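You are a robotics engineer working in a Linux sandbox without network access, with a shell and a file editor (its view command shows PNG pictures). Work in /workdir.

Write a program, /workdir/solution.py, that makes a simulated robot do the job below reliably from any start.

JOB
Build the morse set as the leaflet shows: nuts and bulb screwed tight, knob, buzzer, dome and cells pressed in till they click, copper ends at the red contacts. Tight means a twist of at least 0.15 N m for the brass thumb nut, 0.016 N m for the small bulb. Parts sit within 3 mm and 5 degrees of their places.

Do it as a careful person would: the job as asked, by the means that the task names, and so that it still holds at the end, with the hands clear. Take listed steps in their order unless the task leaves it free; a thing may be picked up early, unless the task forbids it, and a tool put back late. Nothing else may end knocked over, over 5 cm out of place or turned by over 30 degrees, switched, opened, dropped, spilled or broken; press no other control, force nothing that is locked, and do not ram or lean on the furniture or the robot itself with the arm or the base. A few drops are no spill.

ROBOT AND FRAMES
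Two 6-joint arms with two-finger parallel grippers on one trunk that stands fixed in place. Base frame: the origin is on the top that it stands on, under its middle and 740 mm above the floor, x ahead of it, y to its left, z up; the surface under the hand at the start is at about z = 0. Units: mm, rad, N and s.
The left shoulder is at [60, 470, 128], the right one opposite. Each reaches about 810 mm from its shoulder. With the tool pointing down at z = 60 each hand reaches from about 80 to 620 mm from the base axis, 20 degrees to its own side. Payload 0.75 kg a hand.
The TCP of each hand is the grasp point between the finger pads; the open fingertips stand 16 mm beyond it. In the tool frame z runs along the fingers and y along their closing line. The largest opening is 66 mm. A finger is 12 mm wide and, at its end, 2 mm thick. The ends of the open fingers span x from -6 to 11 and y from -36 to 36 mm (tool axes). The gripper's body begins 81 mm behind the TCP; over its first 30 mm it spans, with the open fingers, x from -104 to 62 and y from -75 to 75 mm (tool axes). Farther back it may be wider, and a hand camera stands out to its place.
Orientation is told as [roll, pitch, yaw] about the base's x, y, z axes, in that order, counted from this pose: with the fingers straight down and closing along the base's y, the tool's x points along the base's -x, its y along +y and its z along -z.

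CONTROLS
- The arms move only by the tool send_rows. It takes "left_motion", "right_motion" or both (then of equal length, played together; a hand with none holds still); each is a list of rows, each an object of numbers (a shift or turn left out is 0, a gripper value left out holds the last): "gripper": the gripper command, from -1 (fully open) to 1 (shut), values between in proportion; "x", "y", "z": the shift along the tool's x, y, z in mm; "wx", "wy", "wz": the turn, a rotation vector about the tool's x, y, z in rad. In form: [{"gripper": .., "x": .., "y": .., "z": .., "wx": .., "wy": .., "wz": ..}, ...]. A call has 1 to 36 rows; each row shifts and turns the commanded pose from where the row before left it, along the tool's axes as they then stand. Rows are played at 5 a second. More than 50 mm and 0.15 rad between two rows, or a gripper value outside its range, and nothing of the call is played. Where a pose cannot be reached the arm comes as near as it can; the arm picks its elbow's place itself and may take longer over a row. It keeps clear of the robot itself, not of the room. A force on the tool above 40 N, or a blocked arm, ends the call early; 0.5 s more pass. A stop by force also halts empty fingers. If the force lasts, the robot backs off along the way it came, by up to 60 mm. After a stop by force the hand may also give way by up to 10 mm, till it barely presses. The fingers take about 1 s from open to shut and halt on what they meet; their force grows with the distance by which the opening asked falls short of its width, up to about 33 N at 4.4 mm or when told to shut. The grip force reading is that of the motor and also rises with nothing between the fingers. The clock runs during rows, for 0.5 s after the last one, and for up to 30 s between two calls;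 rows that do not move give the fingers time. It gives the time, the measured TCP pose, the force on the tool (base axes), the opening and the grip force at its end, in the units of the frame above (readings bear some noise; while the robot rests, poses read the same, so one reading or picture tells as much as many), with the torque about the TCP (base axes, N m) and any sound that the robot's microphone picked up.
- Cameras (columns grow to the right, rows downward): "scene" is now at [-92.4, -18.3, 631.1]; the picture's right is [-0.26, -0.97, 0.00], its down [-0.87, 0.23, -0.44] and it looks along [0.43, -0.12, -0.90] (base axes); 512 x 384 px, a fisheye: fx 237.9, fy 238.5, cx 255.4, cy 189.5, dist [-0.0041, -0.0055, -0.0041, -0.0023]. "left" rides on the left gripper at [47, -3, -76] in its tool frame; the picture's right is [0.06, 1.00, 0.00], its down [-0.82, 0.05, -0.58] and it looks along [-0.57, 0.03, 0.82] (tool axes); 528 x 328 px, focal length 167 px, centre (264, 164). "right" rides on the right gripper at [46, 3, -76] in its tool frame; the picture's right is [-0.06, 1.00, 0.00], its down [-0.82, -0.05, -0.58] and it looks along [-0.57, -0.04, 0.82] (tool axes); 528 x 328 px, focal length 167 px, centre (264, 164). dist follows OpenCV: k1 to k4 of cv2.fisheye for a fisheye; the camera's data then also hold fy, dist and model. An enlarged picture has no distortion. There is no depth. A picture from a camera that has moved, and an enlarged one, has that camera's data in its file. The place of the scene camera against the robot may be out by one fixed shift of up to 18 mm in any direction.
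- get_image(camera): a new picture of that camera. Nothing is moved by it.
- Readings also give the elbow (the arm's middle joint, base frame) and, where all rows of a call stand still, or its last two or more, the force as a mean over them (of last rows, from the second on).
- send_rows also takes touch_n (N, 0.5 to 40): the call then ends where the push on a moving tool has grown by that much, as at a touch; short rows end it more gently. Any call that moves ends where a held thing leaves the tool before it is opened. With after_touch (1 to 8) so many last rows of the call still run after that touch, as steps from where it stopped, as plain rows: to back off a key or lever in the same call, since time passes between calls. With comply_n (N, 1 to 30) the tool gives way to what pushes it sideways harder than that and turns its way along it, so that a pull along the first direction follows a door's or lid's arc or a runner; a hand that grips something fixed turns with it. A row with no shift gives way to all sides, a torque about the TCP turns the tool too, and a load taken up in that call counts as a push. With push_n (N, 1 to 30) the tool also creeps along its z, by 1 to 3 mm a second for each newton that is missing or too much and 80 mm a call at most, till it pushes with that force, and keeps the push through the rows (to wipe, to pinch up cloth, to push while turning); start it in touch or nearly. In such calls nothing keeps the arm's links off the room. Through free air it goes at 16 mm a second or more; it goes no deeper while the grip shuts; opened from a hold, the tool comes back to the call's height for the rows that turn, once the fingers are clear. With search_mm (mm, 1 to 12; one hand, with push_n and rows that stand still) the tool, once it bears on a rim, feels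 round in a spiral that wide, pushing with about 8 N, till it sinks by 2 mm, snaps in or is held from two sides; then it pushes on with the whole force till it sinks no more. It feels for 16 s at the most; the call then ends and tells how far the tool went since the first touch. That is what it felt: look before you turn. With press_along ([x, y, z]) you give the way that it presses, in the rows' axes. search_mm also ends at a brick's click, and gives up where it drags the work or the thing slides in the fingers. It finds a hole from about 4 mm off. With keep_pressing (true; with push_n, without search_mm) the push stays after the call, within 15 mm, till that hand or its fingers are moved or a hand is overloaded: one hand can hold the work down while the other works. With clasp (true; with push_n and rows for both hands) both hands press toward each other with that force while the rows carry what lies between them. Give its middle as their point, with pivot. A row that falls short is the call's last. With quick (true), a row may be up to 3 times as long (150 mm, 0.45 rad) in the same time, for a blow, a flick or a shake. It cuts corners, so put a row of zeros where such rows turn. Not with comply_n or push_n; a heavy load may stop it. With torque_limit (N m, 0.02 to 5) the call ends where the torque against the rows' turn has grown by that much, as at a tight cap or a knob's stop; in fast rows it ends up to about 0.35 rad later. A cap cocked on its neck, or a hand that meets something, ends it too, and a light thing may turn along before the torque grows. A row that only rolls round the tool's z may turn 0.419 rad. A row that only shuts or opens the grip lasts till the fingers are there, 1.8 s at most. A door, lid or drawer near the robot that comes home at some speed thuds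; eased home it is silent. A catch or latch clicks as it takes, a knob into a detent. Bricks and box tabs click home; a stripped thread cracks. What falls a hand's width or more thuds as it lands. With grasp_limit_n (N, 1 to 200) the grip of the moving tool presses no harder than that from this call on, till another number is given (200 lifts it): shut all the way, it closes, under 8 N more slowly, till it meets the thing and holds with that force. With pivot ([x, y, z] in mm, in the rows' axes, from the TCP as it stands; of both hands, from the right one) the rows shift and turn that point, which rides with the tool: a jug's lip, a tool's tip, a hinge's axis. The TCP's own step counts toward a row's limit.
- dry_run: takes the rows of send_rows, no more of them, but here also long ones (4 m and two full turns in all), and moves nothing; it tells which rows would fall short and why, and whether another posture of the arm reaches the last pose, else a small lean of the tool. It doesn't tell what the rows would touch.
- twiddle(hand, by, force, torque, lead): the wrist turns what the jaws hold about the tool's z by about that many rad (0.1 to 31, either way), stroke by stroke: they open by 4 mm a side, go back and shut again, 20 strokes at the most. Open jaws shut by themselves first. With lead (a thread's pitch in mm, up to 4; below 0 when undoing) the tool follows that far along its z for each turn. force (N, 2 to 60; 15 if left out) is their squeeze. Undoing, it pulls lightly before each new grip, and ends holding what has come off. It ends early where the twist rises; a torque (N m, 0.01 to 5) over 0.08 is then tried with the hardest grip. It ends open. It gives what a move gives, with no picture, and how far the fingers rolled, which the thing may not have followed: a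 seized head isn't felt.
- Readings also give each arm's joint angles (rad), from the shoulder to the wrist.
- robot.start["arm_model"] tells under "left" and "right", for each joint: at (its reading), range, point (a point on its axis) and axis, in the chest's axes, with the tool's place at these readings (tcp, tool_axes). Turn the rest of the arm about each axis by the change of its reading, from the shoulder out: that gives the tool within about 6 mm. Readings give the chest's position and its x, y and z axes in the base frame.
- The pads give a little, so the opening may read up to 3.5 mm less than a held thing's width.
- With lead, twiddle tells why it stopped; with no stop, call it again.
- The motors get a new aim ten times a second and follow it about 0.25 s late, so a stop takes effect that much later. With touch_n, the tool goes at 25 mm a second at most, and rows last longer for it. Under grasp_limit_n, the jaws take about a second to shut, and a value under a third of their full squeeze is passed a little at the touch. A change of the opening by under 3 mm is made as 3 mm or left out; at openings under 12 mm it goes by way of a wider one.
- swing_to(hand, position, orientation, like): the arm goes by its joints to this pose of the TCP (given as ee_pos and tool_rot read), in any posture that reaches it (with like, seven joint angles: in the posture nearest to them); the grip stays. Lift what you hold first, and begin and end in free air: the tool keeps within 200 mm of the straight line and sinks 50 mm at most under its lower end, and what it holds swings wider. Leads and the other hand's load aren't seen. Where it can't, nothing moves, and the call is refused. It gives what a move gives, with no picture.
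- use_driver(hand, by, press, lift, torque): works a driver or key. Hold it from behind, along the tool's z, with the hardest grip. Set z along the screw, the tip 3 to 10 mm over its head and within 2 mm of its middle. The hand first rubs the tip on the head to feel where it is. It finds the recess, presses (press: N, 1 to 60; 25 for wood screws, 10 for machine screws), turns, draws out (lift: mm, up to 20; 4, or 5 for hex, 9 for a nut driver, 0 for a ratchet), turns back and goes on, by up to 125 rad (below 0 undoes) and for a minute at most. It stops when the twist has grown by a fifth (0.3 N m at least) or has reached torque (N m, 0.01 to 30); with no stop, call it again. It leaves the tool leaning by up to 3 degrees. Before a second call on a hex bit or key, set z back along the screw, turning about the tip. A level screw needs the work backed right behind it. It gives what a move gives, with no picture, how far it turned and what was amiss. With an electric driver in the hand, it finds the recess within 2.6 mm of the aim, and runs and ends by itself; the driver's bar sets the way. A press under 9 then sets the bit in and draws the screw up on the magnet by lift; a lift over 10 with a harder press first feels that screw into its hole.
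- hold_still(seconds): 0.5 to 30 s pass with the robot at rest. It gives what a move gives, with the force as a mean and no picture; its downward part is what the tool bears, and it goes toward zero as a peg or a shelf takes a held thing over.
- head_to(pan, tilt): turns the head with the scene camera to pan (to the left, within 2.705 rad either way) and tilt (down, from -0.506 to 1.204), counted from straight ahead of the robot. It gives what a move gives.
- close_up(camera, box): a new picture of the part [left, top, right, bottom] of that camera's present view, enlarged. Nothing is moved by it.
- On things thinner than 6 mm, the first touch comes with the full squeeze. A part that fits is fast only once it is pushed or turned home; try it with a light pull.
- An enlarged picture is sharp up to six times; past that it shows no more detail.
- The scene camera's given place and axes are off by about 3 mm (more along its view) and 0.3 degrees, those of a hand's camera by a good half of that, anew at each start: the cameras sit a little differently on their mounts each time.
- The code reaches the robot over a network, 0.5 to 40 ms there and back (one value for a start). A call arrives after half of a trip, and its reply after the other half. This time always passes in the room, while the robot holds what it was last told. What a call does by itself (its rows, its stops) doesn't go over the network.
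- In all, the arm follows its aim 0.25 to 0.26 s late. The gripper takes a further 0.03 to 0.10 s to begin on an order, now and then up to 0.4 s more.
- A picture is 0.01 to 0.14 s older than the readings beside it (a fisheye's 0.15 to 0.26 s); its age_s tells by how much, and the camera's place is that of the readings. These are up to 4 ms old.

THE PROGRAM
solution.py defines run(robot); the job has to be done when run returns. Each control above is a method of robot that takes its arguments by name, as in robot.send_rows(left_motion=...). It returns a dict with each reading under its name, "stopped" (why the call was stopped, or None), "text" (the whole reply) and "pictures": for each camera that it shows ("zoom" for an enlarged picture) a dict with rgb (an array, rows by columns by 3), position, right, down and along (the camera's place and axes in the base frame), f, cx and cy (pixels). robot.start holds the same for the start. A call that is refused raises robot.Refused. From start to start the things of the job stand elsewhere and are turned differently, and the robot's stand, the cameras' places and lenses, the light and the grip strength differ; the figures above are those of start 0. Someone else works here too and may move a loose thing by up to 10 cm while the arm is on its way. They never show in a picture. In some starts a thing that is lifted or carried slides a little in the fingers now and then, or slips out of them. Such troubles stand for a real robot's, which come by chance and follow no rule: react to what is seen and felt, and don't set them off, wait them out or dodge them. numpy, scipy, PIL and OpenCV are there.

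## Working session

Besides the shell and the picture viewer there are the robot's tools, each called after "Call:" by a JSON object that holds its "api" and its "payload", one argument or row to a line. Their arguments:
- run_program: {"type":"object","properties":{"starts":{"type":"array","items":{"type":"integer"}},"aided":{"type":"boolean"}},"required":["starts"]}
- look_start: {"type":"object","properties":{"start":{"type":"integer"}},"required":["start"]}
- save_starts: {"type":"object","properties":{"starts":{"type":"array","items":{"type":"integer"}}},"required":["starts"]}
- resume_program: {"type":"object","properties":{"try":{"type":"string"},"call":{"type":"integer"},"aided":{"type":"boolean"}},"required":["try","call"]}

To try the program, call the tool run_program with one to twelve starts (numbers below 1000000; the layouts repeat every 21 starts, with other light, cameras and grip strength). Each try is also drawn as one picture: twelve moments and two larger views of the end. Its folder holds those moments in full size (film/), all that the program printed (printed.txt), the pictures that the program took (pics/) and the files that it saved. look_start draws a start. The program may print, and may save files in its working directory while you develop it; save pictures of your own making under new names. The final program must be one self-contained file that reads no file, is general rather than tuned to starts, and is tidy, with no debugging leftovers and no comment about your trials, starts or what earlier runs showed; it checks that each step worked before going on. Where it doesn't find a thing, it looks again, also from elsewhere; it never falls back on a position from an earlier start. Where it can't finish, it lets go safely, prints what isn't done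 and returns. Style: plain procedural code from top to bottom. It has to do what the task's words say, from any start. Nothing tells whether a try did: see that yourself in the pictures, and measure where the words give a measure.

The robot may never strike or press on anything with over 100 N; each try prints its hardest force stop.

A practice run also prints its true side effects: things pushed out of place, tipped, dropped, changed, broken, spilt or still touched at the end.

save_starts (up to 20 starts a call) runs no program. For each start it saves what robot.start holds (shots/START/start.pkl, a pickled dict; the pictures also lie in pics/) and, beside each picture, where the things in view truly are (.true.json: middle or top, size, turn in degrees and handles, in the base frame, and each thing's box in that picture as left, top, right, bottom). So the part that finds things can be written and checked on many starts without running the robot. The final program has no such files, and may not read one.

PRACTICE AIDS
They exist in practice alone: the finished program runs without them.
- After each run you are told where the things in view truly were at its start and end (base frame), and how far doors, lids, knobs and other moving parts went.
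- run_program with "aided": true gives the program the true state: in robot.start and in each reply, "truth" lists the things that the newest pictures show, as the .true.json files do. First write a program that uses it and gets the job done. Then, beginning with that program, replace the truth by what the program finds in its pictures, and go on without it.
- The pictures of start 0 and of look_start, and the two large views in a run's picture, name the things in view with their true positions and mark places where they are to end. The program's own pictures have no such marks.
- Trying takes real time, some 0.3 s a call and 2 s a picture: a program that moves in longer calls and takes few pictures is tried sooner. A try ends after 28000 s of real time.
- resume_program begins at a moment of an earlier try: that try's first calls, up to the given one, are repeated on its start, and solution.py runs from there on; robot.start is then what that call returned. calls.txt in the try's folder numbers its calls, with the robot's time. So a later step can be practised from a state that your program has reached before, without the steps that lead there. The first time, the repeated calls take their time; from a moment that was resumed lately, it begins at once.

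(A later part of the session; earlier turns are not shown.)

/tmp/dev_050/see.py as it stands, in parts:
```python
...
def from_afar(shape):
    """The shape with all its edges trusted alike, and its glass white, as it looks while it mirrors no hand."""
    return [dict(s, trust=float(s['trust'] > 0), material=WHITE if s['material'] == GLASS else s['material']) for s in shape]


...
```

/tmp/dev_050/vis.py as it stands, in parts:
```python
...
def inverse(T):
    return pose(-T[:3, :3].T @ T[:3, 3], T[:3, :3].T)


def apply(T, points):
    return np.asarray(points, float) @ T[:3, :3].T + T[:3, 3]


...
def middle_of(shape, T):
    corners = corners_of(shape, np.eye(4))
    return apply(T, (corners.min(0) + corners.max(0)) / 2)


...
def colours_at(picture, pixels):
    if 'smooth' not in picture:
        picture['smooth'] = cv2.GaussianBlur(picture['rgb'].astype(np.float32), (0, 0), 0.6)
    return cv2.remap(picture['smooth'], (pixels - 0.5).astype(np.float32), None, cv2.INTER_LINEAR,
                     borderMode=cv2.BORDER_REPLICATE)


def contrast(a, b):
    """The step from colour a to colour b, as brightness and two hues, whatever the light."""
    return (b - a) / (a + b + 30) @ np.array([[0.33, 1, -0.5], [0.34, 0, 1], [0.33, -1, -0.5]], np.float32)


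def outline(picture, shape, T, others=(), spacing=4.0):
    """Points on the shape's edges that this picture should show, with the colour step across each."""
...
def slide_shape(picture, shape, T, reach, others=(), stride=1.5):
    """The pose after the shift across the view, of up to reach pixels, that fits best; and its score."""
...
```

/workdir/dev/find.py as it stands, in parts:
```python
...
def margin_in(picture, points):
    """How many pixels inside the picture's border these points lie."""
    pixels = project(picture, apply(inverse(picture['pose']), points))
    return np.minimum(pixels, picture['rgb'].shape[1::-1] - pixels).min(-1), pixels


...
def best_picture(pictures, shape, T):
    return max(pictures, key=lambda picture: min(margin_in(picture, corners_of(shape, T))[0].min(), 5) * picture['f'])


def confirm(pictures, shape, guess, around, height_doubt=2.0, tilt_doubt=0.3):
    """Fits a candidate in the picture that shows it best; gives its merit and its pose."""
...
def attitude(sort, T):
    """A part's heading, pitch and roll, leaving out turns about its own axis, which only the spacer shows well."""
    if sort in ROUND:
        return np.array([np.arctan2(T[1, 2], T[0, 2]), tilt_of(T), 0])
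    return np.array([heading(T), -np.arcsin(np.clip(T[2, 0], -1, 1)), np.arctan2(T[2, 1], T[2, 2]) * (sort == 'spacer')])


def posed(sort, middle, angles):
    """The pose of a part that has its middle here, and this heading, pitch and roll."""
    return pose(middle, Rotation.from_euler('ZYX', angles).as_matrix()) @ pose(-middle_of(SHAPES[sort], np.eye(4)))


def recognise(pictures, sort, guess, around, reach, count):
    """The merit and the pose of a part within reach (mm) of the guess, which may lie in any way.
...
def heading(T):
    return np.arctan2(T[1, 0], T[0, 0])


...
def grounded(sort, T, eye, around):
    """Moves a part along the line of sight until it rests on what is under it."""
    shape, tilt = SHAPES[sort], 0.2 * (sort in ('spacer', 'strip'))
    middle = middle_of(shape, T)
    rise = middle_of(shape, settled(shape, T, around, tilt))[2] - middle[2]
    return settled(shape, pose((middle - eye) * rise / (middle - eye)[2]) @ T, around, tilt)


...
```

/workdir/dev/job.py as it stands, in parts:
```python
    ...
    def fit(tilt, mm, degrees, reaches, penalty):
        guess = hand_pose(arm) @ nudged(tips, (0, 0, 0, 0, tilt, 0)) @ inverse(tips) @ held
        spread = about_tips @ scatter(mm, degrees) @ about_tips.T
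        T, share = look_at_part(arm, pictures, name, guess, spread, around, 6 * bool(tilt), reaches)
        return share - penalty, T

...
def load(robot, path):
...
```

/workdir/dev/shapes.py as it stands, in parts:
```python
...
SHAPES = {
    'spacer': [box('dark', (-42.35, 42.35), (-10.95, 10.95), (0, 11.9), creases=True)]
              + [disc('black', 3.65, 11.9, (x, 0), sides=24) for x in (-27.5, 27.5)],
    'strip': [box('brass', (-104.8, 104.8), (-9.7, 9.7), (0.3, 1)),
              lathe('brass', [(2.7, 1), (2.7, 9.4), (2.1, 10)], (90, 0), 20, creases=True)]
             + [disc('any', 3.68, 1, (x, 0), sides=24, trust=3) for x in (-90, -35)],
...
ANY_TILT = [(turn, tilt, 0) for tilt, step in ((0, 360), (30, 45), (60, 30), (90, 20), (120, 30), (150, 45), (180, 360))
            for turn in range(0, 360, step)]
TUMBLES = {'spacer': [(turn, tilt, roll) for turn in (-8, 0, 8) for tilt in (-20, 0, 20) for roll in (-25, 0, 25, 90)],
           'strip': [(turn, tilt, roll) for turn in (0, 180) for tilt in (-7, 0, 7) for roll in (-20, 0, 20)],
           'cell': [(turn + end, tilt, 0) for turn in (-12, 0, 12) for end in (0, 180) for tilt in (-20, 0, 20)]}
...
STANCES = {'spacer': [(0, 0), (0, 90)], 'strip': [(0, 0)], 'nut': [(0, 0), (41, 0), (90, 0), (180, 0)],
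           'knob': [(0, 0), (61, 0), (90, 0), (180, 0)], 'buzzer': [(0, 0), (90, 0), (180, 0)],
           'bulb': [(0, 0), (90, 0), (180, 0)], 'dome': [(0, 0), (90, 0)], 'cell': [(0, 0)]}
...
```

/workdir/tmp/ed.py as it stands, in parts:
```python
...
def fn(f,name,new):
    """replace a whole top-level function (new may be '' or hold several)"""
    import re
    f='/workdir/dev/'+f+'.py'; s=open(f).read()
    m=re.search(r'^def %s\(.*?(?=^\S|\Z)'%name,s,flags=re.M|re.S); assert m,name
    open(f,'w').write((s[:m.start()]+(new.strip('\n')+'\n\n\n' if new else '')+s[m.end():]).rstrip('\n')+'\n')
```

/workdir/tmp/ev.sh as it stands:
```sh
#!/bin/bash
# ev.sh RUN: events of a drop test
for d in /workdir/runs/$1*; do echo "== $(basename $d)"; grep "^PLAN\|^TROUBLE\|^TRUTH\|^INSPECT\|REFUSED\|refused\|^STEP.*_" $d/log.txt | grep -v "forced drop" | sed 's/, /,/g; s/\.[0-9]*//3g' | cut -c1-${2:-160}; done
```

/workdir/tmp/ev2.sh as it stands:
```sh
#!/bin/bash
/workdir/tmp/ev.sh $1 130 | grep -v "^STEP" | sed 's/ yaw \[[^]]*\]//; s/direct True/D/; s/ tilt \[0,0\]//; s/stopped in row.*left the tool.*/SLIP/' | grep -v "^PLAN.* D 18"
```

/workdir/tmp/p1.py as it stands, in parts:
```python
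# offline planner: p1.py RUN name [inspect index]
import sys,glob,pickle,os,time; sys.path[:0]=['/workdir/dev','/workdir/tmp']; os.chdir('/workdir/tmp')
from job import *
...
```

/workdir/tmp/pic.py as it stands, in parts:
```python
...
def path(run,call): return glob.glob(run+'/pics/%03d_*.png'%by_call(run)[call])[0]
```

View /workdir/tmp/a.png

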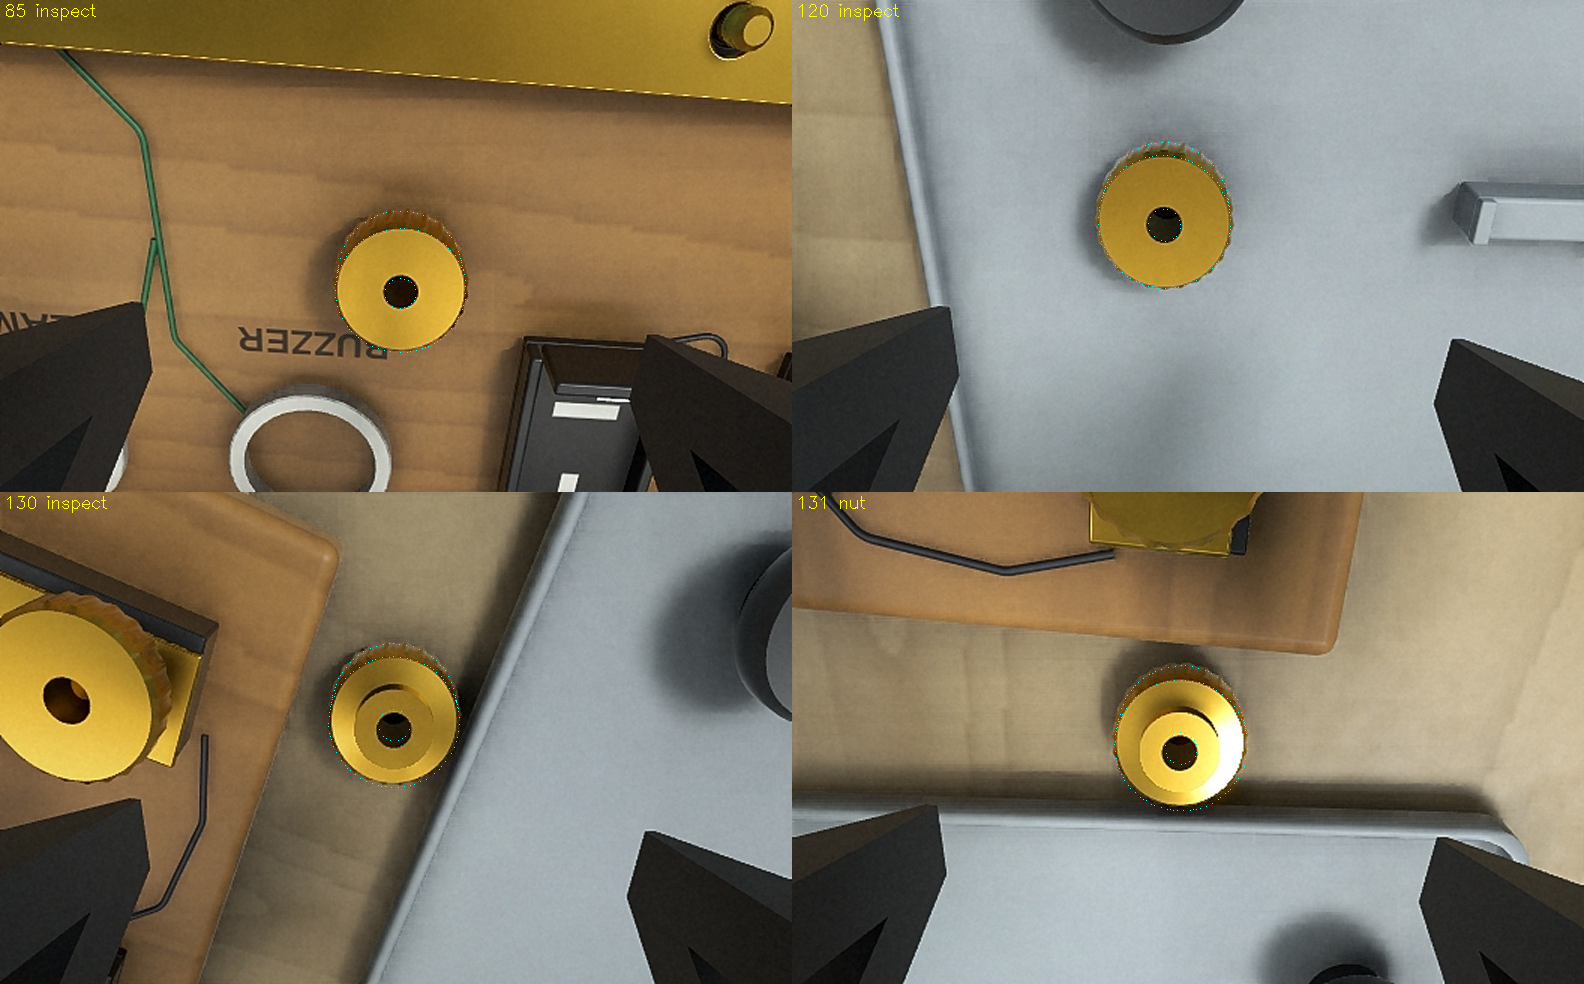

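```bash
cd /workdir; cat > tmp/n1.py <<'E'
import sys,glob,pickle,os; sys.path[:0]=['/workdir/dev','/workdir/tmp']; os.chdir('/workdir/tmp')
from job import *
ims=[]
for f in sorted(glob.glob('/workdir/runs/05*/inspect*.pkl')):
    p,sort,guess,around=pickle.load(open(f,'rb'))
    if sort!='nut': continue
    shape=from_afar(SHAPES[sort]); m,T=recognise([p],sort,guess,around,14,8)
    a=np.degrees(attitude(sort,T))
    if 25<a[1]<155: continue
    out=[]
    for tilt in (0,np.pi):
        U=grounded(sort,posed(sort,middle_of(shape,T),(0,tilt,0)),p['pose'][:3,3],around)
        mm,U=confirm([p],shape,U,around)
        tc=inverse(p['pose'])
        n=len(outline(p,shape,tc@U,[(b,tc@V) for b,V in around])['points'])
        out.append((round(mm,2),n))
    top=max((0,14.5),key=lambda z:apply(T,(0,0,z))[2])
    rings=np.array([[(r*np.cos(a),r*np.sin(a),top) for a in np.arange(24)*np.pi/12] for r in (4.5,5.5,6.5,7.5,8.5,9.5,10.5)])
    c=colours_at(p,margin_in(p,apply(T,rings))[1])
    print(f[14:],round(m,2),a.round(),out,np.abs(contrast(c[:-1],c[1:])).sum((0,2)).mean().round(3) if contrast(c[:-1],c[1:]).ndim==3 else np.abs(contrast(c[:-1],c[1:])).sum(0).mean().round(3))
    mid=margin_in(p,middle_of(shape,T)[None])[1][0].astype(int)
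    im=cv2.getRectSubPix(p['rgb'],(160,160),tuple(map(float,mid))).copy(); cv2.putText(im,f[14:].replace('start','').replace('inspect','')[:-4],(2,12),0,.4,(255,0,0),1)
    ims.append(im[...,::-1])
while len(ims)%8: ims.append(0*ims[0])
cv2.imwrite('a.png',np.vstack([np.hstack(ims[i:i+8]) for i in range(0,len(ims),8)]))
E
OMP_NUM_THREADS=1 python tmp/n1.py; sed -n 1,285p dev/vis.py
```

```text
050_start10/inspect268.pkl 0.63 [-34.   0.   0.] [(np.float64(0.57), 136), (np.float64(0.35), 187)] 0.084
050_start9/inspect304.pkl 0.75 [-141.    0.    0.] [(np.float64(0.72), 140), (np.float64(0.4), 190)] 0.086
051_start22/inspect108.pkl 0.66 [-43.   0.   0.] [(np.float64(0.64), 137), (np.float64(0.37), 184)] 0.139
051_start22/inspect229.pkl 0.7 [-149.    0.    0.] [(np.float64(0.66), 137), (np.float64(0.4), 190)] 0.11
051_start24/inspect306.pkl 0.63 [135.   0.   0.] [(np.float64(0.62), 145), (np.float64(0.38), 189)] 0.155
051_start28/inspect238.pkl 0.57 [-126.    0.    0.] [(np.float64(0.56), 132), (np.float64(0.63), 185)] 0.396
051_start28/inspect276.pkl 0.6 [-110.  180.    0.] [(np.float64(0.47), 133), (np.float64(0.6), 175)] 0.598
051_start28/inspect358.pkl 0.7 [-123.    0.    0.] [(np.float64(0.72), 137), (np.float64(0.38), 181)] 0.054
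055_start0/inspect310.pkl 0.74 [-128.    0.    0.] [(np.float64(0.76), 138), (np.float64(0.43), 188)] 0.08
055_start0/inspect427.pkl 0.65 [-48.   0.   0.] [(np.float64(0.65), 139), (np.float64(0.34), 181)] 0.078
055_start0/inspect467.pkl 0.62 [-46. 180.   0.] [(np.float64(0.46), 131), (np.float64(0.63), 185)] 0.502
055_start0/inspect536.pkl 0.76 [-78.   0.   0.] [(np.float64(0.72), 145), (np.float64(0.43), 194)] 0.078
055_start13/inspect286.pkl 0.68 [2. 0. 0.] [(np.float64(0.62), 130), (np.float64(0.4), 181)] 0.171
055_start13/inspect405.pkl 0.64 [-32.   0.   0.] [(np.float64(0.62), 137), (np.float64(0.35), 186)] 0.198
055_start17/inspect287.pkl 0.65 [5. 0. 0.] [(np.float64(0.64), 132), (np.float64(0.33), 173)] 0.114
055_start17/inspect314.pkl 0.67 [-63.   0.   0.] [(np.float64(0.64), 135), (np.float64(0.35), 180)] 0.101
055_start17/inspect355.pkl 0.68 [1. 0. 0.] [(np.float64(0.64), 130), (np.float64(0.33), 178)] 0.102
055_start17/inspect478.pkl 0.63 [-25.   0.   0.] [(np.float64(0.63), 132), (np.float64(0.33), 168)] 0.067
055_start17/inspect517.pkl 0.61 [-26.   0.   0.] [(np.float64(0.59), 128), (np.float64(0.33), 174)] 0.066
055_start17/inspect616.pkl 0.71 [-165.    0.    0.] [(np.float64(0.69), 143), (np.float64(0.44), 190)] 0.117
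055_start4/inspect491.pkl 0.65 [8. 0. 0.] [(np.float64(0.64), 132), (np.float64(0.43), 180)] 0.104
055_start4/inspect622.pkl 0.63 [88.  0.  0.] [(np.float64(0.55), 136), (np.float64(0.38), 180)] 0.118
055_start4/inspect663.pkl 0.6 [-30.   0.   0.] [(np.float64(0.59), 138), (np.float64(0.68), 184)] 0.541
import numpy as np
import cv2
from scipy.optimize import linprog
from scipy.spatial import ConvexHull
from scipy.spatial.transform import Rotation


# ---------------------------------------------------------------- poses

def pose(position=(0, 0, 0), rotation=None):
    T = np.eye(4)
    T[:3, 3] = position
    if rotation is not None:
        T[:3, :3] = rotation if np.ndim(rotation) == 2 else Rotation.from_rotvec(rotation).as_matrix()
    return T


def inverse(T):
    return pose(-T[:3, :3].T @ T[:3, 3], T[:3, :3].T)


def apply(T, points):
    return np.asarray(points, float) @ T[:3, :3].T + T[:3, 3]


def nudged(T, step):
    """The pose after a shift and a turn (six numbers) along its own axes."""
    return T @ pose(step[:3], step[3:])


def gap(A, B):
    """The step that takes pose A to pose B."""
    D = inverse(A) @ B
    return np.r_[D[:3, 3], Rotation.from_matrix(D[:3, :3]).as_rotvec()]


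def carried(T):
    """Turns a small step of one frame into the step of a frame that is fixed to it at T."""
    back = T[:3, :3].T
    return np.block([[back, back @ np.cross(np.eye(3), T[:3, 3]).T], [np.zeros((3, 3)), back]])


def unit(v):
    v = np.asarray(v, float)
    return v / np.maximum(np.linalg.norm(v, axis=-1, keepdims=True), 1e-12)


def camera_pose(picture):
    axes = np.column_stack([picture['right'], picture['down'], picture['along']])
    return pose(picture['position'], Rotation.from_matrix(axes).as_matrix())


# ---------------------------------------------------------------- shapes made of convex solids

COLOURS = {'wood': (178, 127, 72), 'table': (168, 148, 108), 'grey': (152, 154, 153), 'brass': (180, 136, 36),
           'dark': (55, 54, 52), 'black': (15, 15, 15), 'white': (220, 214, 202), 'red': (168, 35, 31),
           'green': (55, 95, 52), 'blue': (44, 70, 126), 'copper': (160, 94, 54), 'glass': (210, 204, 186),
           'any': (0, 0, 0)}
MATERIALS = list(COLOURS)
PALETTE = np.array(list(COLOURS.values()), float)
ANY, BRASS, DARK, BLACK, GLASS, WHITE = map(MATERIALS.index, ('any', 'brass', 'dark', 'black', 'glass', 'white'))


def solid(material, corners, trust=1.0, creases=False):
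    """A convex solid with its faces and with points all along its edges."""
    corners = np.asarray(corners, float)
    hull = ConvexHull(corners)
    planes = hull.equations
    pairs = [(a, b) for a in range(len(planes)) for b in hull.neighbors[a]
             if a < b and planes[a, :3] @ planes[b, :3] < 1 - 1e-7]
    ends = np.array([sorted(set(hull.simplices[a]) & set(hull.simplices[b])) for a, b in pairs])
    order = np.lexsort(ends.T)
    ends, pairs = ends[order], np.array(pairs)[order]
    start, span = corners[ends[:, 0]], corners[ends[:, 1]] - corners[ends[:, 0]]
    count = np.ceil(np.linalg.norm(span, axis=1) / 0.937).astype(int)
    edge = np.repeat(np.arange(len(ends)), count)
    part = np.concatenate([(np.arange(n) + 0.5) / n for n in count])
    normals = planes[pairs[edge]][:, :, :3]
    middle = (corners.min(0) + corners.max(0)) / 2
    return {'material': MATERIALS.index(material), 'trust': trust, 'planes': np.unique(planes.round(6), axis=0),
            'middle': middle, 'radius': np.linalg.norm(corners - middle, axis=1).max(), 'corners': corners,
            'points': start[edge] + part[:, None] * span[edge], 'tangents': unit(span)[edge], 'normals': normals,
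            'sharp': creases & ((normals[:, 0] * normals[:, 1]).sum(1) < 0.75)}


def box(material, xs, ys, zs, **options):
    return solid(material, [(x, y, z) for x in xs for y in ys for z in zs], **options)


def lathe(material, profile, at=(0, 0), sides=40, **options):
    """A turned solid about an upright axis; the profile lists (radius, height)."""
    turn = np.arange(sides) * 2 * np.pi / sides
    grow = 2 / (1 + np.cos(np.pi / sides))
    return solid(material, [(at[0] + grow * r * np.cos(a), at[1] + grow * r * np.sin(a), z)
                            for r, z in profile for a in turn], **options)


def disc(material, radius, z, at=(0, 0), **options):
    return lathe(material, [(radius, z - 0.02), (radius, z + 0.02)], at, **options)


def wire(material, path, z, radius):
    solids = []
    for a, b in zip(path, path[1:]):
        side = unit([a[1] - b[1], b[0] - a[0], 0])
        ring = [radius * (np.cos(t) * side + (0, 0, np.sin(t))) for t in np.arange(8) * np.pi / 4]
        solids.append(solid(material, [np.r_[end, z] + r for end in (a, b) for r in ring]))
    return solids


def placed(shape, T, trust):
    """The shape at this pose, as a piece of a larger shape."""
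    return [solid(MATERIALS[s['material']], apply(T, s['corners']), trust * s['trust'], s['sharp'].any()) for s in shape]


def corners_of(shape, T):
    return apply(T, np.concatenate([s['corners'] for s in shape]))


def middle_of(shape, T):
    corners = corners_of(shape, np.eye(4))
    return apply(T, (corners.min(0) + corners.max(0)) / 2)


def cast_rays(bodies, rays):
    """For rays from the camera: depth, material and solid of the first hit among (shape, pose) pairs."""
    depth = np.full(len(rays), np.inf)
    material = np.full(len(rays), ANY)
    owner = np.full(len(rays), -1)
    for shape, T in bodies:
        eye, way = inverse(T)[:3, 3], rays @ T[:3, :3]
        heading = unit(way)
        for s in shape:
            to = s['middle'] - eye
            near = np.flatnonzero(to @ to - (heading @ to) ** 2 < s['radius'] ** 2)
            if not len(near):
                continue
            slope = way[near] @ s['planes'][:, :3].T
            slope[np.abs(slope) < 1e-12] = 1e-12
            t = -(s['planes'][:, :3] @ eye + s['planes'][:, 3]) / slope
            enter, leave = np.where(slope < 0, t, 0).max(1), np.where(slope > 0, t, np.inf).min(1)
            hit = (enter < leave) & (enter < depth[near])
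            depth[near[hit]], material[near[hit]], owner[near[hit]] = enter[hit], s['material'], id(s)
    return depth, material, owner


# ---------------------------------------------------------------- fitting a shape to pictures

def project(picture, points):
    return picture['f'] * points[..., :2] / np.maximum(points[..., 2:], 1e-6) + (picture['cx'], picture['cy'])


def rays_at(picture, pixels):
    flat = (np.asarray(pixels, float) - (picture['cx'], picture['cy'])) / picture['f']
    return np.concatenate([flat, np.ones_like(flat[..., :1])], -1)


def colours_at(picture, pixels):
    if 'smooth' not in picture:
        picture['smooth'] = cv2.GaussianBlur(picture['rgb'].astype(np.float32), (0, 0), 0.6)
    return cv2.remap(picture['smooth'], (pixels - 0.5).astype(np.float32), None, cv2.INTER_LINEAR,
                     borderMode=cv2.BORDER_REPLICATE)


def contrast(a, b):
    """The step from colour a to colour b, as brightness and two hues, whatever the light."""
    return (b - a) / (a + b + 30) @ np.array([[0.33, 1, -0.5], [0.34, 0, 1], [0.33, -1, -0.5]], np.float32)


def outline(picture, shape, T, others=(), spacing=4.0):
    """Points on the shape's edges that this picture should show, with the colour step across each."""
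    eye = inverse(T)[:3, 3]
    chosen = []
    for number, s in enumerate(shape):
        if s['trust'] > 0:
            facing = np.einsum('nij,nj->ni', s['normals'], eye - s['points']) > 0
            keep = np.flatnonzero((facing[:, 0] != facing[:, 1]) | (s['sharp'] & facing[:, 0]))
            chosen.append(np.column_stack([s['points'][keep], s['tangents'][keep],
                                           np.tile((number, s['trust']), (len(keep), 1)), keep]))
    chosen = np.concatenate(chosen)
    seen = apply(T, chosen[:, :3])
    pixels = project(picture, seen)
    along = project(picture, seen + 0.1 * chosen[:, 3:6] @ T[:3, :3].T) - pixels
    size = picture['rgb'].shape[1::-1]
    keep = np.flatnonzero((seen[:, 2] > 15) & (pixels > 4).all(1) & (pixels < np.subtract(size, 4)).all(1)
                          & (np.linalg.norm(along, axis=1) > 0.02 * picture['f'] / np.abs(seen[:, 2])))
    across = unit(along)[:, ::-1] * (1, -1)
    cells = np.column_stack([pixels // spacing, chosen[:, 6], chosen[:, 2] // 1.5])[keep]
    keep = keep[np.unique(cells, axis=0, return_index=True)[1]]
    chosen, seen, pixels, across = chosen[keep], seen[keep], pixels[keep], across[keep]
    reach = np.maximum(1.0, 0.25 * picture['f'] / seen[:, 2:]) * across
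    rays = rays_at(picture, np.concatenate([pixels - reach, pixels + reach, pixels]))
    depth, material, owner = (v.reshape(3, -1) for v in cast_rays([(shape, T), *others], rays))
    own = owner[:2] == np.array([id(s) for s in shape])[chosen[:, 6].astype(int)]
    alike = material[0] == material[1]
    keep = own.any(0) & (depth[2] > seen[:, 2] - 1.0) & (own.all(0) | ~alike)
    step = contrast(PALETTE[material[0]], PALETTE[material[1]])
    step[(material[:2] == BRASS).any(0), 0] *= 0.4
    step[alike | np.isin(material[:2], (ANY, GLASS)).any(0)] = 0
    return {'points': chosen[keep, :3], 'pixels': pixels[keep], 'across': across[keep], 'step': unit(step[keep]),
            'trust': chosen[keep, 7] * np.where(alike[keep], 0.5, 1), 'solid': chosen[keep, 6].astype(int),
            'index': chosen[keep, 8].astype(int), 'depth': seen[keep, 2]}


def edge_strength(change, step):
    expected = step.any(-1)
    return np.where(expected, (change * step).sum(-1), np.linalg.norm(change, axis=-1))


def find_edges(picture, marks, reach):
    """For each outline point: how far across the picture's edge lies (pixels), and how clear it is."""
    offsets = np.arange(-np.ceil(reach) - 3, np.ceil(reach) + 3.1, 0.5)
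    line = marks['pixels'][:, None] + offsets[:, None] * marks['across'][:, None]
    side = marks['across'][:, None, ::-1] * (1, -1)
    profile = sum(colours_at(picture, line + k * side) for k in (-1, 0, 1)) / 3
    before, after = profile[:, :-4], profile[:, 4:]
    strength = edge_strength(contrast(before, after), marks['step'][:, None])
    steep = strength * (before + after + 30).mean(-1)
    offsets = offsets[2:-2]
    peak = (steep[:, 1:-1] >= steep[:, :-2]) & (steep[:, 1:-1] > steep[:, 2:])
    merit = peak * np.tanh(strength[:, 1:-1] / 0.25) * np.exp(-0.7 * (offsets[1:-1] / reach) ** 2)
    best, row = merit.argmax(1) + 1, np.arange(len(merit))
    low, mid, high = (steep[row, best + k] for k in (-1, 0, 1))
    shift = offsets[best] + 0.25 * np.clip((high - low) / np.maximum(2 * mid - low - high, 1e-6), -1, 1)
    return shift, np.clip((strength[row, best] - 0.025) / 0.08, 0, 1) * (merit.max(1) > 0)


def edge_slopes(picture, marks, T):
    """How each outline point moves across its edge for each of the six steps of the pose."""
    seen = apply(T, marks['points'])
    lean = -(marks['across'] * seen[:, :2]).sum(1) / seen[:, 2]
    pull = (np.column_stack([marks['across'], lean]) * picture['f'] / seen[:, 2:]) @ T[:3, :3]
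    return np.column_stack([pull, np.cross(marks['points'], pull)])


def fit_shape(pictures, shape, guess, spread, others=(), reaches=(4, 2, 1, 0.6, 0.6), start=None):
    """Fits a shape's pose in the camera's frame to pictures from one place.

    spread is the covariance of the guess; reaches are the search widths in mm.
    Gives the pose, the share of its outline that was found, and the fit's information matrix."""
    T = guess if start is None else start
    prior = np.linalg.inv(spread)
    share, information = 0.0, np.zeros((6, 6))
    for reach in reaches:
        slopes, shifts, weights, noise, width, trust = [], [], [], [], [], []
        for picture in pictures:
            marks = outline(picture, shape, T, others)
            if len(marks['points']):
                scale = picture['f'] / marks['depth']
                pixels = max(1.5, reach * np.median(scale))
                shift, clear = find_edges(picture, marks, pixels)
                slopes.append(edge_slopes(picture, marks, T))
                shifts.append(shift)
                weights.append(clear * marks['trust'])
                trust.append(marks['trust'])
                noise.append(np.hypot(0.45, 0.12 * scale))
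                width.append(np.full(len(shift), pixels))
        if not slopes:
            return T, 0.0, information
        J, shift, weight, noise, width, trust = map(np.concatenate, (slopes, shifts, weights, noise, width, trust))
        step, offset = np.zeros(6), gap(guess, T)
        for soften in (1.0, 0.7, 0.5, 0.35, 0.25, 0.2):
            scale = np.maximum(noise, soften * width)
            w = weight / (1 + ((shift - J @ step) / scale) ** 2) ** 2 / (2 * np.maximum(noise, 0.1 * width)) ** 2
            information = J.T @ (w[:, None] * J)
            step = np.linalg.solve(information + prior, J.T @ (w * shift) - prior @ offset)
        share = ((weight > 0.3 * trust) * trust * (np.abs(shift - J @ step) < 2.2 * noise)).sum() / trust.sum()
        T = nudged(T, step)
    return T, share, information


def slide_shape(picture, shape, T, reach, others=(), stride=1.5):
    """The pose after the shift across the view, of up to reach pixels, that fits best; and its score."""
    marks = outline(picture, shape, T, others)
    if len(marks['points']) < 8:
        return T, 0.0
    some = np.linspace(0, len(marks['points']) - 1, min(250, len(marks['points']))).astype(int)
    grid = np.arange(-reach, reach + 0.1, stride)
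    shifts = np.stack(np.meshgrid(grid, grid), -1).reshape(-1, 2)
    at, across = marks['pixels'][some, None] + shifts, 1.3 * stride * marks['across'][some, None]
    change = contrast(colours_at(picture, at - across), colours_at(picture, at + across))
    score = marks['trust'][some] @ np.tanh(edge_strength(change, marks['step'][some, None]) / 0.2)
    middle = marks['pixels'][some].mean(0)
    turn = np.cross(unit(rays_at(picture, middle)), unit(rays_at(picture, middle + shifts[score.argmax()])))
    return pose(rotation=turn) @ T, score.max() / marks['trust'][some].sum()
```

View /workdir/tmp/a.png

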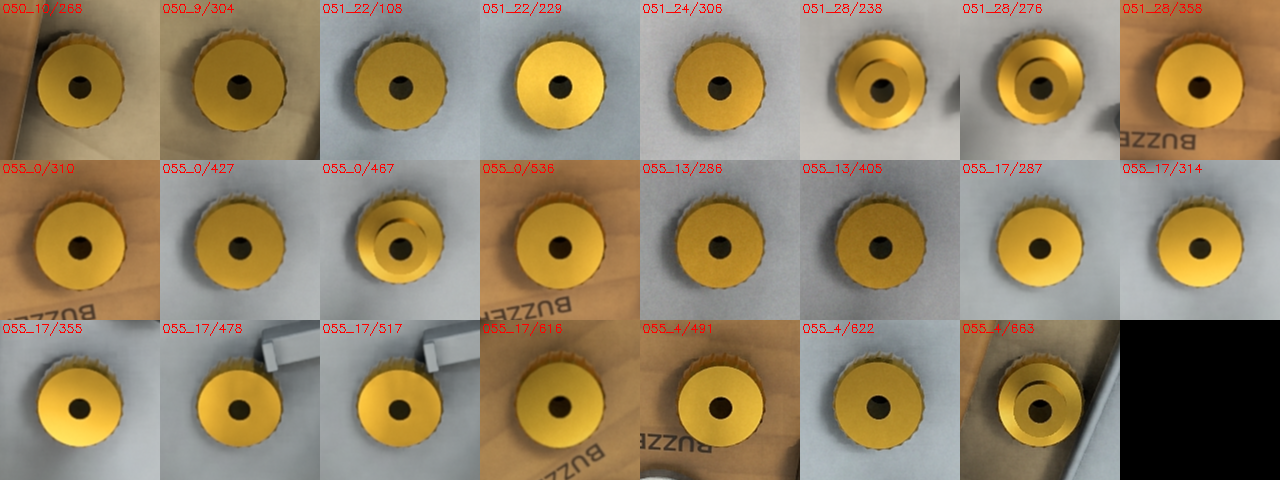

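```bash
cd /workdir; cp -r dev /tmp/dev_055; cat tmp/ed.py; cat > tmp/e50.py <<'E'
from ed import *
fn('find','recognise','''def recognise(pictures, sort, guess, around, reach, count):
    """The merit and the pose of a part within reach (mm) of the guess, which may lie in any way.

    The pose that explains the most edges wins; those in which the part would be at rest on a flat top are favoured."""
    shape, stances = from_afar(SHAPES[sort]), np.radians(STANCES[sort])
    picture, middle = best_picture(pictures, shape, guess), middle_of(shape, guess)
    to_camera = inverse(picture['pose'])
    others = [(body, to_camera @ T) for body, T in around]

    def weighed(favour, merit, T):
        return favour * merit * len(outline(picture, shape, to_camera @ T, others)['points']) ** 0.5, merit, T

    def at_rest(T, stance):
        T = posed(sort, middle_of(shape, T), (attitude(sort, T)[0], *stance))
        return weighed(1, *confirm([picture], shape, grounded(sort, T, picture['pose'][:3, 3], around), around))

    pixels = reach * picture['f'] / apply(to_camera, middle)[2]
    shifts = [x * guess[:3, 0] for x in (range(-48, 49, 24) if sort == 'strip' else [0])]
    slid = [slide_shape(picture, shape, to_camera @ posed(sort, middle + shift, angles), pixels, others, max(1, pixels / 14))
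            for shift in shifts for angles in np.radians(TUMBLES.get(sort, ANY_TILT)) + (heading(guess), 0, 0)]
    fits = []
    for T, _ in sorted(slid, key=lambda found: -found[1])[:count]:
        fits.append(weighed(0.72, *confirm([picture], shape, picture['pose'] @ T, around, 4, 12)))
        tilts = attitude(sort, fits[-1][2])[1:]
        fits.append(at_rest(fits[-1][2], stances[np.abs(stances - tilts).sum(1).argmin()]))
    best = max(fits, key=lambda fit: fit[0])
    _, merit, T = max([best] + [at_rest(best[2], stance) for stance in stances], key=lambda fit: fit[0])
    return merit, posed(sort, middle_of(shape, T), attitude(sort, T))
''')
E
cd tmp && python e50.py && cd .. && OMP_NUM_THREADS=1 python tmp/n1.py | cut -c1-60
```

```text
def sub(f,a,b,n=1):
    f='/workdir/dev/'+f+'.py'; s=open(f).read(); assert a in s,(f,a); open(f,'w').write(s.replace(a,b,n))
def fn(f,name,new):
    """replace a whole top-level function (new may be '' or hold several)"""
    import re
    f='/workdir/dev/'+f+'.py'; s=open(f).read()
    m=re.search(r'^def %s\(.*?(?=^\S|\Z)'%name,s,flags=re.M|re.S); assert m,name
    open(f,'w').write((s[:m.start()]+(new.strip('\n')+'\n\n\n' if new else '')+s[m.end():]).rstrip('\n')+'\n')
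050_start10/inspect268.pkl 0.63 [-34.   0.   0.] [(np.float6
050_start9/inspect304.pkl 0.75 [-141.    0.    0.] [(np.floa
051_start22/inspect108.pkl 0.66 [-43.   0.   0.] [(np.float6
051_start22/inspect229.pkl 0.7 [-149.    0.    0.] [(np.floa
051_start24/inspect306.pkl 0.65 [128.   0.   0.] [(np.float6
051_start28/inspect238.pkl 0.61 [ 49. 180.   0.] [(np.float6
051_start28/inspect276.pkl 0.6 [-110.  180.    0.] [(np.floa
051_start28/inspect358.pkl 0.72 [147.   0.   0.] [(np.float6
055_start0/inspect310.pkl 0.74 [-128.    0.    0.] [(np.floa
055_start0/inspect427.pkl 0.65 [-48.   0.   0.] [(np.float64
055_start0/inspect467.pkl 0.62 [-46. 180.   0.] [(np.float64
055_start0/inspect536.pkl 0.76 [-78.   0.   0.] [(np.float64
055_start13/inspect286.pkl 0.68 [2. 0. 0.] [(np.float64(0.62
055_start13/inspect405.pkl 0.64 [-32.   0.   0.] [(np.float6
055_start17/inspect287.pkl 0.65 [5. 0. 0.] [(np.float64(0.64
055_start17/inspect314.pkl 0.67 [-63.   0.   0.] [(np.float6
055_start17/inspect355.pkl 0.68 [1. 0. 0.] [(np.float64(0.64
055_start17/inspect478.pkl 0.63 [-25.   0.   0.] [(np.float6
055_start17/inspect517.pkl 0.61 [-26.   0.   0.] [(np.float6
055_start17/inspect616.pkl 0.71 [-165.    0.    0.] [(np.flo
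055_start4/inspect491.pkl 0.65 [8. 0. 0.] [(np.float64(0.64)
055_start4/inspect622.pkl 0.63 [88.  0.  0.] [(np.float64(0.
055_start4/inspect663.pkl 0.69 [ 19. 180.   0.] [(np.float64
```

```bash
cd /workdir; for s in 0 8 13 16 17; do bash tmp/ev2.sh 055_start$s | cut -c1-140 | grep -v "^TRUTH nut" | tail -60; done
```

```text
== 055_start0
TRUTH spacer [218.0,166.0,10] yaw -13 tilt 0
INSPECT spacer 0.73 [218.51,165,10] [166,-0,0]
PLAN spacer left relay 0 False 6 grip [-20,0,9] 20
INSPECT spacer 0.914 [160.11,-57,23] [-58,0,0]
TRUTH strip [158.0,227.0,9] yaw -9 tilt 0
INSPECT strip 0.659 [158.97,227,10] [-9,-0,0]
PLAN strip left relay 0 False 6 grip [90,0,5] 4
INSPECT strip 0.514 [164.78,261,22] [0,-0,0]
INSPECT nut 0.76 [140.91,90,10] [89,47,0]
PLAN nut 1 left relay 0 False 6 tilt [27,20] grip [0,0,9] 24
INSPECT nut 0.736 [160.0,-55,26] [-127,0,0]
INSPECT nut 0.652 [107.58,189,11] [-47,0,0]
INSPECT nut 0.617 [107.02,195,12] [-46,179,0]
PLAN nut 2 right relay 89 False 2 tilt [49,40] grip [0,0,6] 24
INSPECT nut 0.614 [162.01,-55,30] [-147,90,0]
PLAN nut 2 right relay 0 False 6 tilt [50,40] grip [0,0,9] 24
INSPECT nut 0.76 [162.36,-55,25] [-77,0,0]
PLAN knob left relay 0 True 6 grip [0,0,15] 28
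TRUTH knob [159.0,-47.0,29] yaw 58 tilt 0
INSPECT knob 0.99 [158.93,-46,28] [-40,0,0]
TRUTH buzzer [151.0,-243.0,14] yaw 91 tilt 0
INSPECT buzzer 0.892 [147.9,-244,13] [-162,0,0]
TRUTH bulb [243.0,-70.0,25] yaw 178 tilt 90
INSPECT bulb 0.676 [241.9,-71,25] [-91,89,0]
PLAN bulb right relay 89 False 2 grip [0,0,8] 8
TROUBLE bulb the bulb is not in the fingers call 859
TRUTH bulb [243.0,-70.0,25] yaw 178 tilt 90
INSPECT bulb 0.669 [241.89,-71,25] [-92,89,0]
PLAN bulb right relay 89 False 2 grip [0,0,8] 8
TROUBLE bulb the bulb is not in the fingers call 889
TRUTH bulb [245.0,-68.0,24] yaw 178 tilt 90
INSPECT bulb 0.666 [243.04,-70,25] [-92,89,0]
PLAN bulb right relay 89 False 2 grip [0,0,21] 12
INSPECT bulb 0.612 [161.05,-47,26] [58,89,0]
PLAN bulb right direct False 6 tilt [29,60] grip [0,0,21] 12
TROUBLE bulb SLIP
TRUTH bulb [244.0,-90.0,25] yaw -119 tilt 90
INSPECT bulb 0.636 [225.96,-85,45] [-34,70,0]
PLAN bulb right direct False 6 tilt [30,40] grip [0,0,21] 12
PLAN bulb right direct False 6 tilt [30,40] grip [0,0,21] 12
TROUBLE bulb the bulb is not in the fingers call 999
TRUTH dome [212.0,-133.0,42] yaw 90 tilt 0
TROUBLE cell 1 SLIP
TRUTH cell 1 [226.0,-251.0,17] yaw -90 tilt 14
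TRUTH cell 1 [225.0,-320.0,17] yaw 90 tilt 0
INSPECT cell 0.681 [223.64,-251,16] [-0,-0,-0]
TRUTH cell 1 [212.0,51.0,40] yaw -94 tilt 15
TRUTH cell 1 [225.0,-320.0,17] yaw 90 tilt 0
INSPECT cell 0.723 [221.43,-320,17] [179,-0,0]
TRUTH cell 2 [212.0,51.0,34] yaw -91 tilt 16
TRUTH cell 2 [270.0,-354.0,22] yaw -144 tilt 58
INSPECT cell 0.847 [266.23,-355,22] [-35,-13,0]
TROUBLE cell 2 SLIP
TRUTH cell 2 [212.0,51.0,34] yaw -91 tilt 16
TRUTH cell 2 [264.0,-358.0,21] yaw -126 tilt 65
INSPECT cell 0.811 [259.78,-359,21] [-13,-12,-0]
== 055_start8
PLAN spacer left relay 0 True 6 grip [0,0,6] 20
TRUTH spacer [195.0,126.0,6] yaw 4 tilt 180
INSPECT spacer 0.98 [189.75,134,5] [4,0,-0]
PLAN spacer left relay 0 False 2 grip [0,0,9] 20
TROUBLE spacer the fingers do not get down around the spacer call 83
TRUTH spacer [195.0,126.0,6] yaw 4 tilt 180
INSPECT spacer 0.979 [189.75,134,5] [4,0,-0]
PLAN spacer left relay 0 False 2 grip [0,0,9] 20
TROUBLE spacer the fingers do not get down around the spacer call 115
INSPECT spacer 0.98 [189.91,133,5] [3,0,-0]
PLAN spacer left relay 0 False 2 grip [-20,0,9] 20
TROUBLE spacer the fingers do not get down around the spacer call 148
TRUTH spacer [195.0,125.0,6] yaw 3 tilt 180
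INSPECT spacer 0.974 [189.95,134,5] [3,0,-0]
PLAN spacer left relay 0 False 2 grip [20,0,9] 20
TROUBLE spacer the fingers do not get down around the spacer call 181
== 055_start13
PLAN spacer left relay 0 True 6 grip [0,0,6] 20
TRUTH spacer [207.0,121.0,6] yaw -5 tilt 0
INSPECT spacer 0.638 [205.7,119,6] [-5,0,-0]
PLAN spacer left relay 0 False 6 grip [-34,0,9] 20
INSPECT spacer 0.956 [132.9,-46,23] [-60,0,0]
PLAN spacer left D 6 grip [0,0,6] 20
PLAN strip left D 6 grip [-6,0,-4] 18
TRUTH strip [159.0,237.0,9] yaw 0 tilt 0
INSPECT strip 0.691 [159.35,236,10] [-0,-0,-0]
PLAN strip left relay 0 False 6 grip [90,0,5] 4
INSPECT strip 0.502 [163.09,263,23] [-0,-0,0]
PLAN strip left D 6 grip [-6,0,-4] 18
INSPECT nut 0.678 [147.98,175,11] [1,0,0]
INSPECT nut 0.638 [106.84,188,11] [-31,0,0]
PLAN knob left relay 0 True 6 grip [0,0,15] 28
TRUTH knob [65.0,182.0,15] yaw 88 tilt 0
INSPECT knob 0.999 [64.7,181,14] [-130,0,0]
PLAN knob left relay 0 True 6 grip [0,0,15] 28
TRUTH buzzer [188.0,-229.0,19] yaw 128 tilt 90
INSPECT buzzer 0.648 [185.92,-229,18] [37,90,0]
PLAN buzzer right relay 90 False 2 grip [0,0,10] 19
INSPECT buzzer 0.937 [145.48,-38,32] [-94,89,0]
PLAN buzzer right relay 0 False 6 tilt [29,60] grip [0,0,12] 28
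INSPECT buzzer 0.791 [134.71,-38,27] [-155,0,0]
INSPECT bulb 0.594 [114.84,-329,11] [104,90,0]
PLAN bulb right direct False 6 tilt [40,50] grip [0,0,21] 12
TRUTH dome [175.0,-241.0,19] yaw 175 tilt 90
INSPECT dome 0.854 [172.16,-241,18] [-95,90,0]
PLAN dome right relay 20 False 2 tilt [30,39] grip [0,0,7] 28
INSPECT dome 0.732 [141.07,-46,37] [51,0,0]
TRUTH cell 1 [194.0,61.0,40] yaw -98 tilt 6
TRUTH cell 1 [219.0,-328.0,17] yaw 85 tilt 0
INSPECT cell 0.611 [193.1,59,40] [-9,-0,0]
INSPECT cell 0.766 [215.18,-328,17] [174,-0,0]
TRUTH cell 2 [193.0,62.0,34] yaw -95 tilt 1
TRUTH cell 2 [128.0,-279.0,17] yaw -30 tilt 35
INSPECT cell 0.832 [124.86,-279,16] [59,0,-0]
== 055_start16
TROUBLE spacer the spacer is not where it was call 36
TRUTH spacer [250.0,221.0,10] yaw 5 tilt 0
INSPECT spacer 0.881 [254.8,224,9] [4,0,0]
TRUTH spacer [182.0,112.0,22] yaw 51 tilt 6
INSPECT spacer 0.705 [187.85,113,22] [50,4,-3]
TRUTH strip [145.0,92.0,28] yaw -56 tilt 31
INSPECT strip 0.671 [149.73,96,28] [-56,-8,0]
PLAN strip left relay 0 False 6 tilt [8,0] grip [-30,0,-4] 18
TROUBLE strip the strip is not in the fingers call 177
TRUTH strip [149.0,94.0,22] yaw -57 tilt 144
INSPECT strip 0.502 [155.05,95,30] [-57,-4,0]
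PLAN strip left relay 0 False 6 tilt [4,0] grip [-30,0,-1] 18
TROUBLE strip the strip is not in the fingers call 207
TRUTH strip [149.0,97.0,23] yaw -57 tilt 140
INSPECT strip 0.415 [149.77,98,28] [-58,-6,-0]
PLAN strip left relay 0 False 6 tilt [6,0] grip [-6,0,-4] 18
TROUBLE strip the fingers do not get down around the strip call 239
TRUTH strip [149.0,97.0,23] yaw -57 tilt 140
INSPECT strip 0.527 [153.46,101,28] [-58,-9,0]
PLAN strip left relay 0 True 6 tilt [9,0] grip [-6,0,-4] 18
TROUBLE strip the fingers do not get down around the strip call 271
== 055_start17
PLAN spacer left relay 0 True 6 grip [0,0,6] 20
TRUTH spacer [174.0,14.0,29] yaw 4 tilt 32
INSPECT spacer 0.881 [173.4,9,27] [3,0,22]
PLAN spacer left relay 0 False 6 tilt [22,0] grip [-34,0,9] 20
INSPECT spacer 0.935 [142.82,-67,23] [-52,0,0]
TRUTH strip [129.0,26.0,23] yaw -77 tilt 0
INSPECT strip 0.478 [115.84,33,122] [102,-8,0]
TROUBLE strip no hand can take the strip where it lies call 197
TRUTH strip [129.0,26.0,23] yaw -77 tilt 0
INSPECT strip 0.709 [128.37,22,24] [-79,0,0]
PLAN strip left relay 0 False 6 grip [90,0,5] 4
INSPECT strip 0.714 [161.11,261,21] [-0,-0,0]
TROUBLE nut 1 no nut is in sight call 268
INSPECT nut 0.645 [158.43,184,11] [5,0,0]
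TROUBLE nut 1 the nut is not where it was call 295
INSPECT nut 0.666 [112.9,185,11] [-62,0,0]
INSPECT nut 0.683 [111.53,167,12] [1,0,0]
INSPECT nut 0.627 [246.65,227,11] [-25,0,0]
TROUBLE nut 2 the fingers do not get down around the nut call 491
INSPECT nut 0.611 [247.56,226,11] [-26,0,0]
INSPECT nut 0.46 [123.74,-4,30] [5,89,0]
PLAN nut 2 right relay 0 False 6 tilt [39,50] grip [0,0,9] 24
TROUBLE nut 2 the nut is not where it was call 567
INSPECT nut 0.686 [125.46,-4,29] [2,52,0]
PLAN nut 2 left relay 0 False 6 tilt [22,30] grip [0,0,9] 24
INSPECT nut 0.707 [146.92,-65,26] [-165,0,0]
PLAN knob left relay 0 True 6 grip [0,0,15] 28
TRUTH knob [62.0,188.0,15] yaw 89 tilt 0
INSPECT knob 0.997 [69.37,184,14] [-107,0,0]
PLAN knob left relay 0 True 6 grip [0,0,15] 28
TRUTH buzzer [150.0,-244.0,14] yaw 91 tilt 0
INSPECT buzzer 0.876 [147.16,-248,13] [-99,0,0]
TRUTH bulb [203.0,-136.0,43] yaw 159 tilt 0
TRUTH dome [205.0,-131.0,44] yaw 77 tilt 11
INSPECT dome 0.378 [203.45,-132,40] [71,0,0]
TRUTH cell 1 [224.0,-248.0,17] yaw -90 tilt 2
TRUTH cell 1 [225.0,-320.0,17] yaw 90 tilt 0
INSPECT cell 0.669 [222.14,-249,16] [0,0,0]
INSPECT cell 0.723 [223.56,-320,16] [-179,-0,0]
TRUTH cell 2 [205.0,50.0,34] yaw -92 tilt 2
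TRUTH cell 2 [231.0,-219.0,29] yaw 129 tilt 90
INSPECT cell 0.088 [243.88,-216,22] [0,0,0]
TROUBLE cell 2 no cell is in sight call 1267
TRUTH cell 2 [205.0,50.0,34] yaw -92 tilt 2
TRUTH cell 2 [231.0,-219.0,29] yaw 129 tilt 90
INSPECT cell 0.46 [235.83,-221,29] [-11,71,-0]
TROUBLE cell 2 no hand can take the cell where it lies call 1316
TRUTH cell 2 [205.0,50.0,34] yaw -92 tilt 2
TRUTH cell 2 [231.0,-219.0,29] yaw 129 tilt 90
INSPECT cell 0.09 [244.32,-216,18] [0,0,0]
TROUBLE cell 2 no cell is in sight call 1381
TRUTH cell 2 [205.0,50.0,34] yaw -92 tilt 2
TRUTH cell 2 [231.0,-219.0,29] yaw 129 tilt 90
INSPECT cell 0.092 [244.21,-215,17] [0,0,0]
TROUBLE cell 2 no cell is in sight call 1446
```

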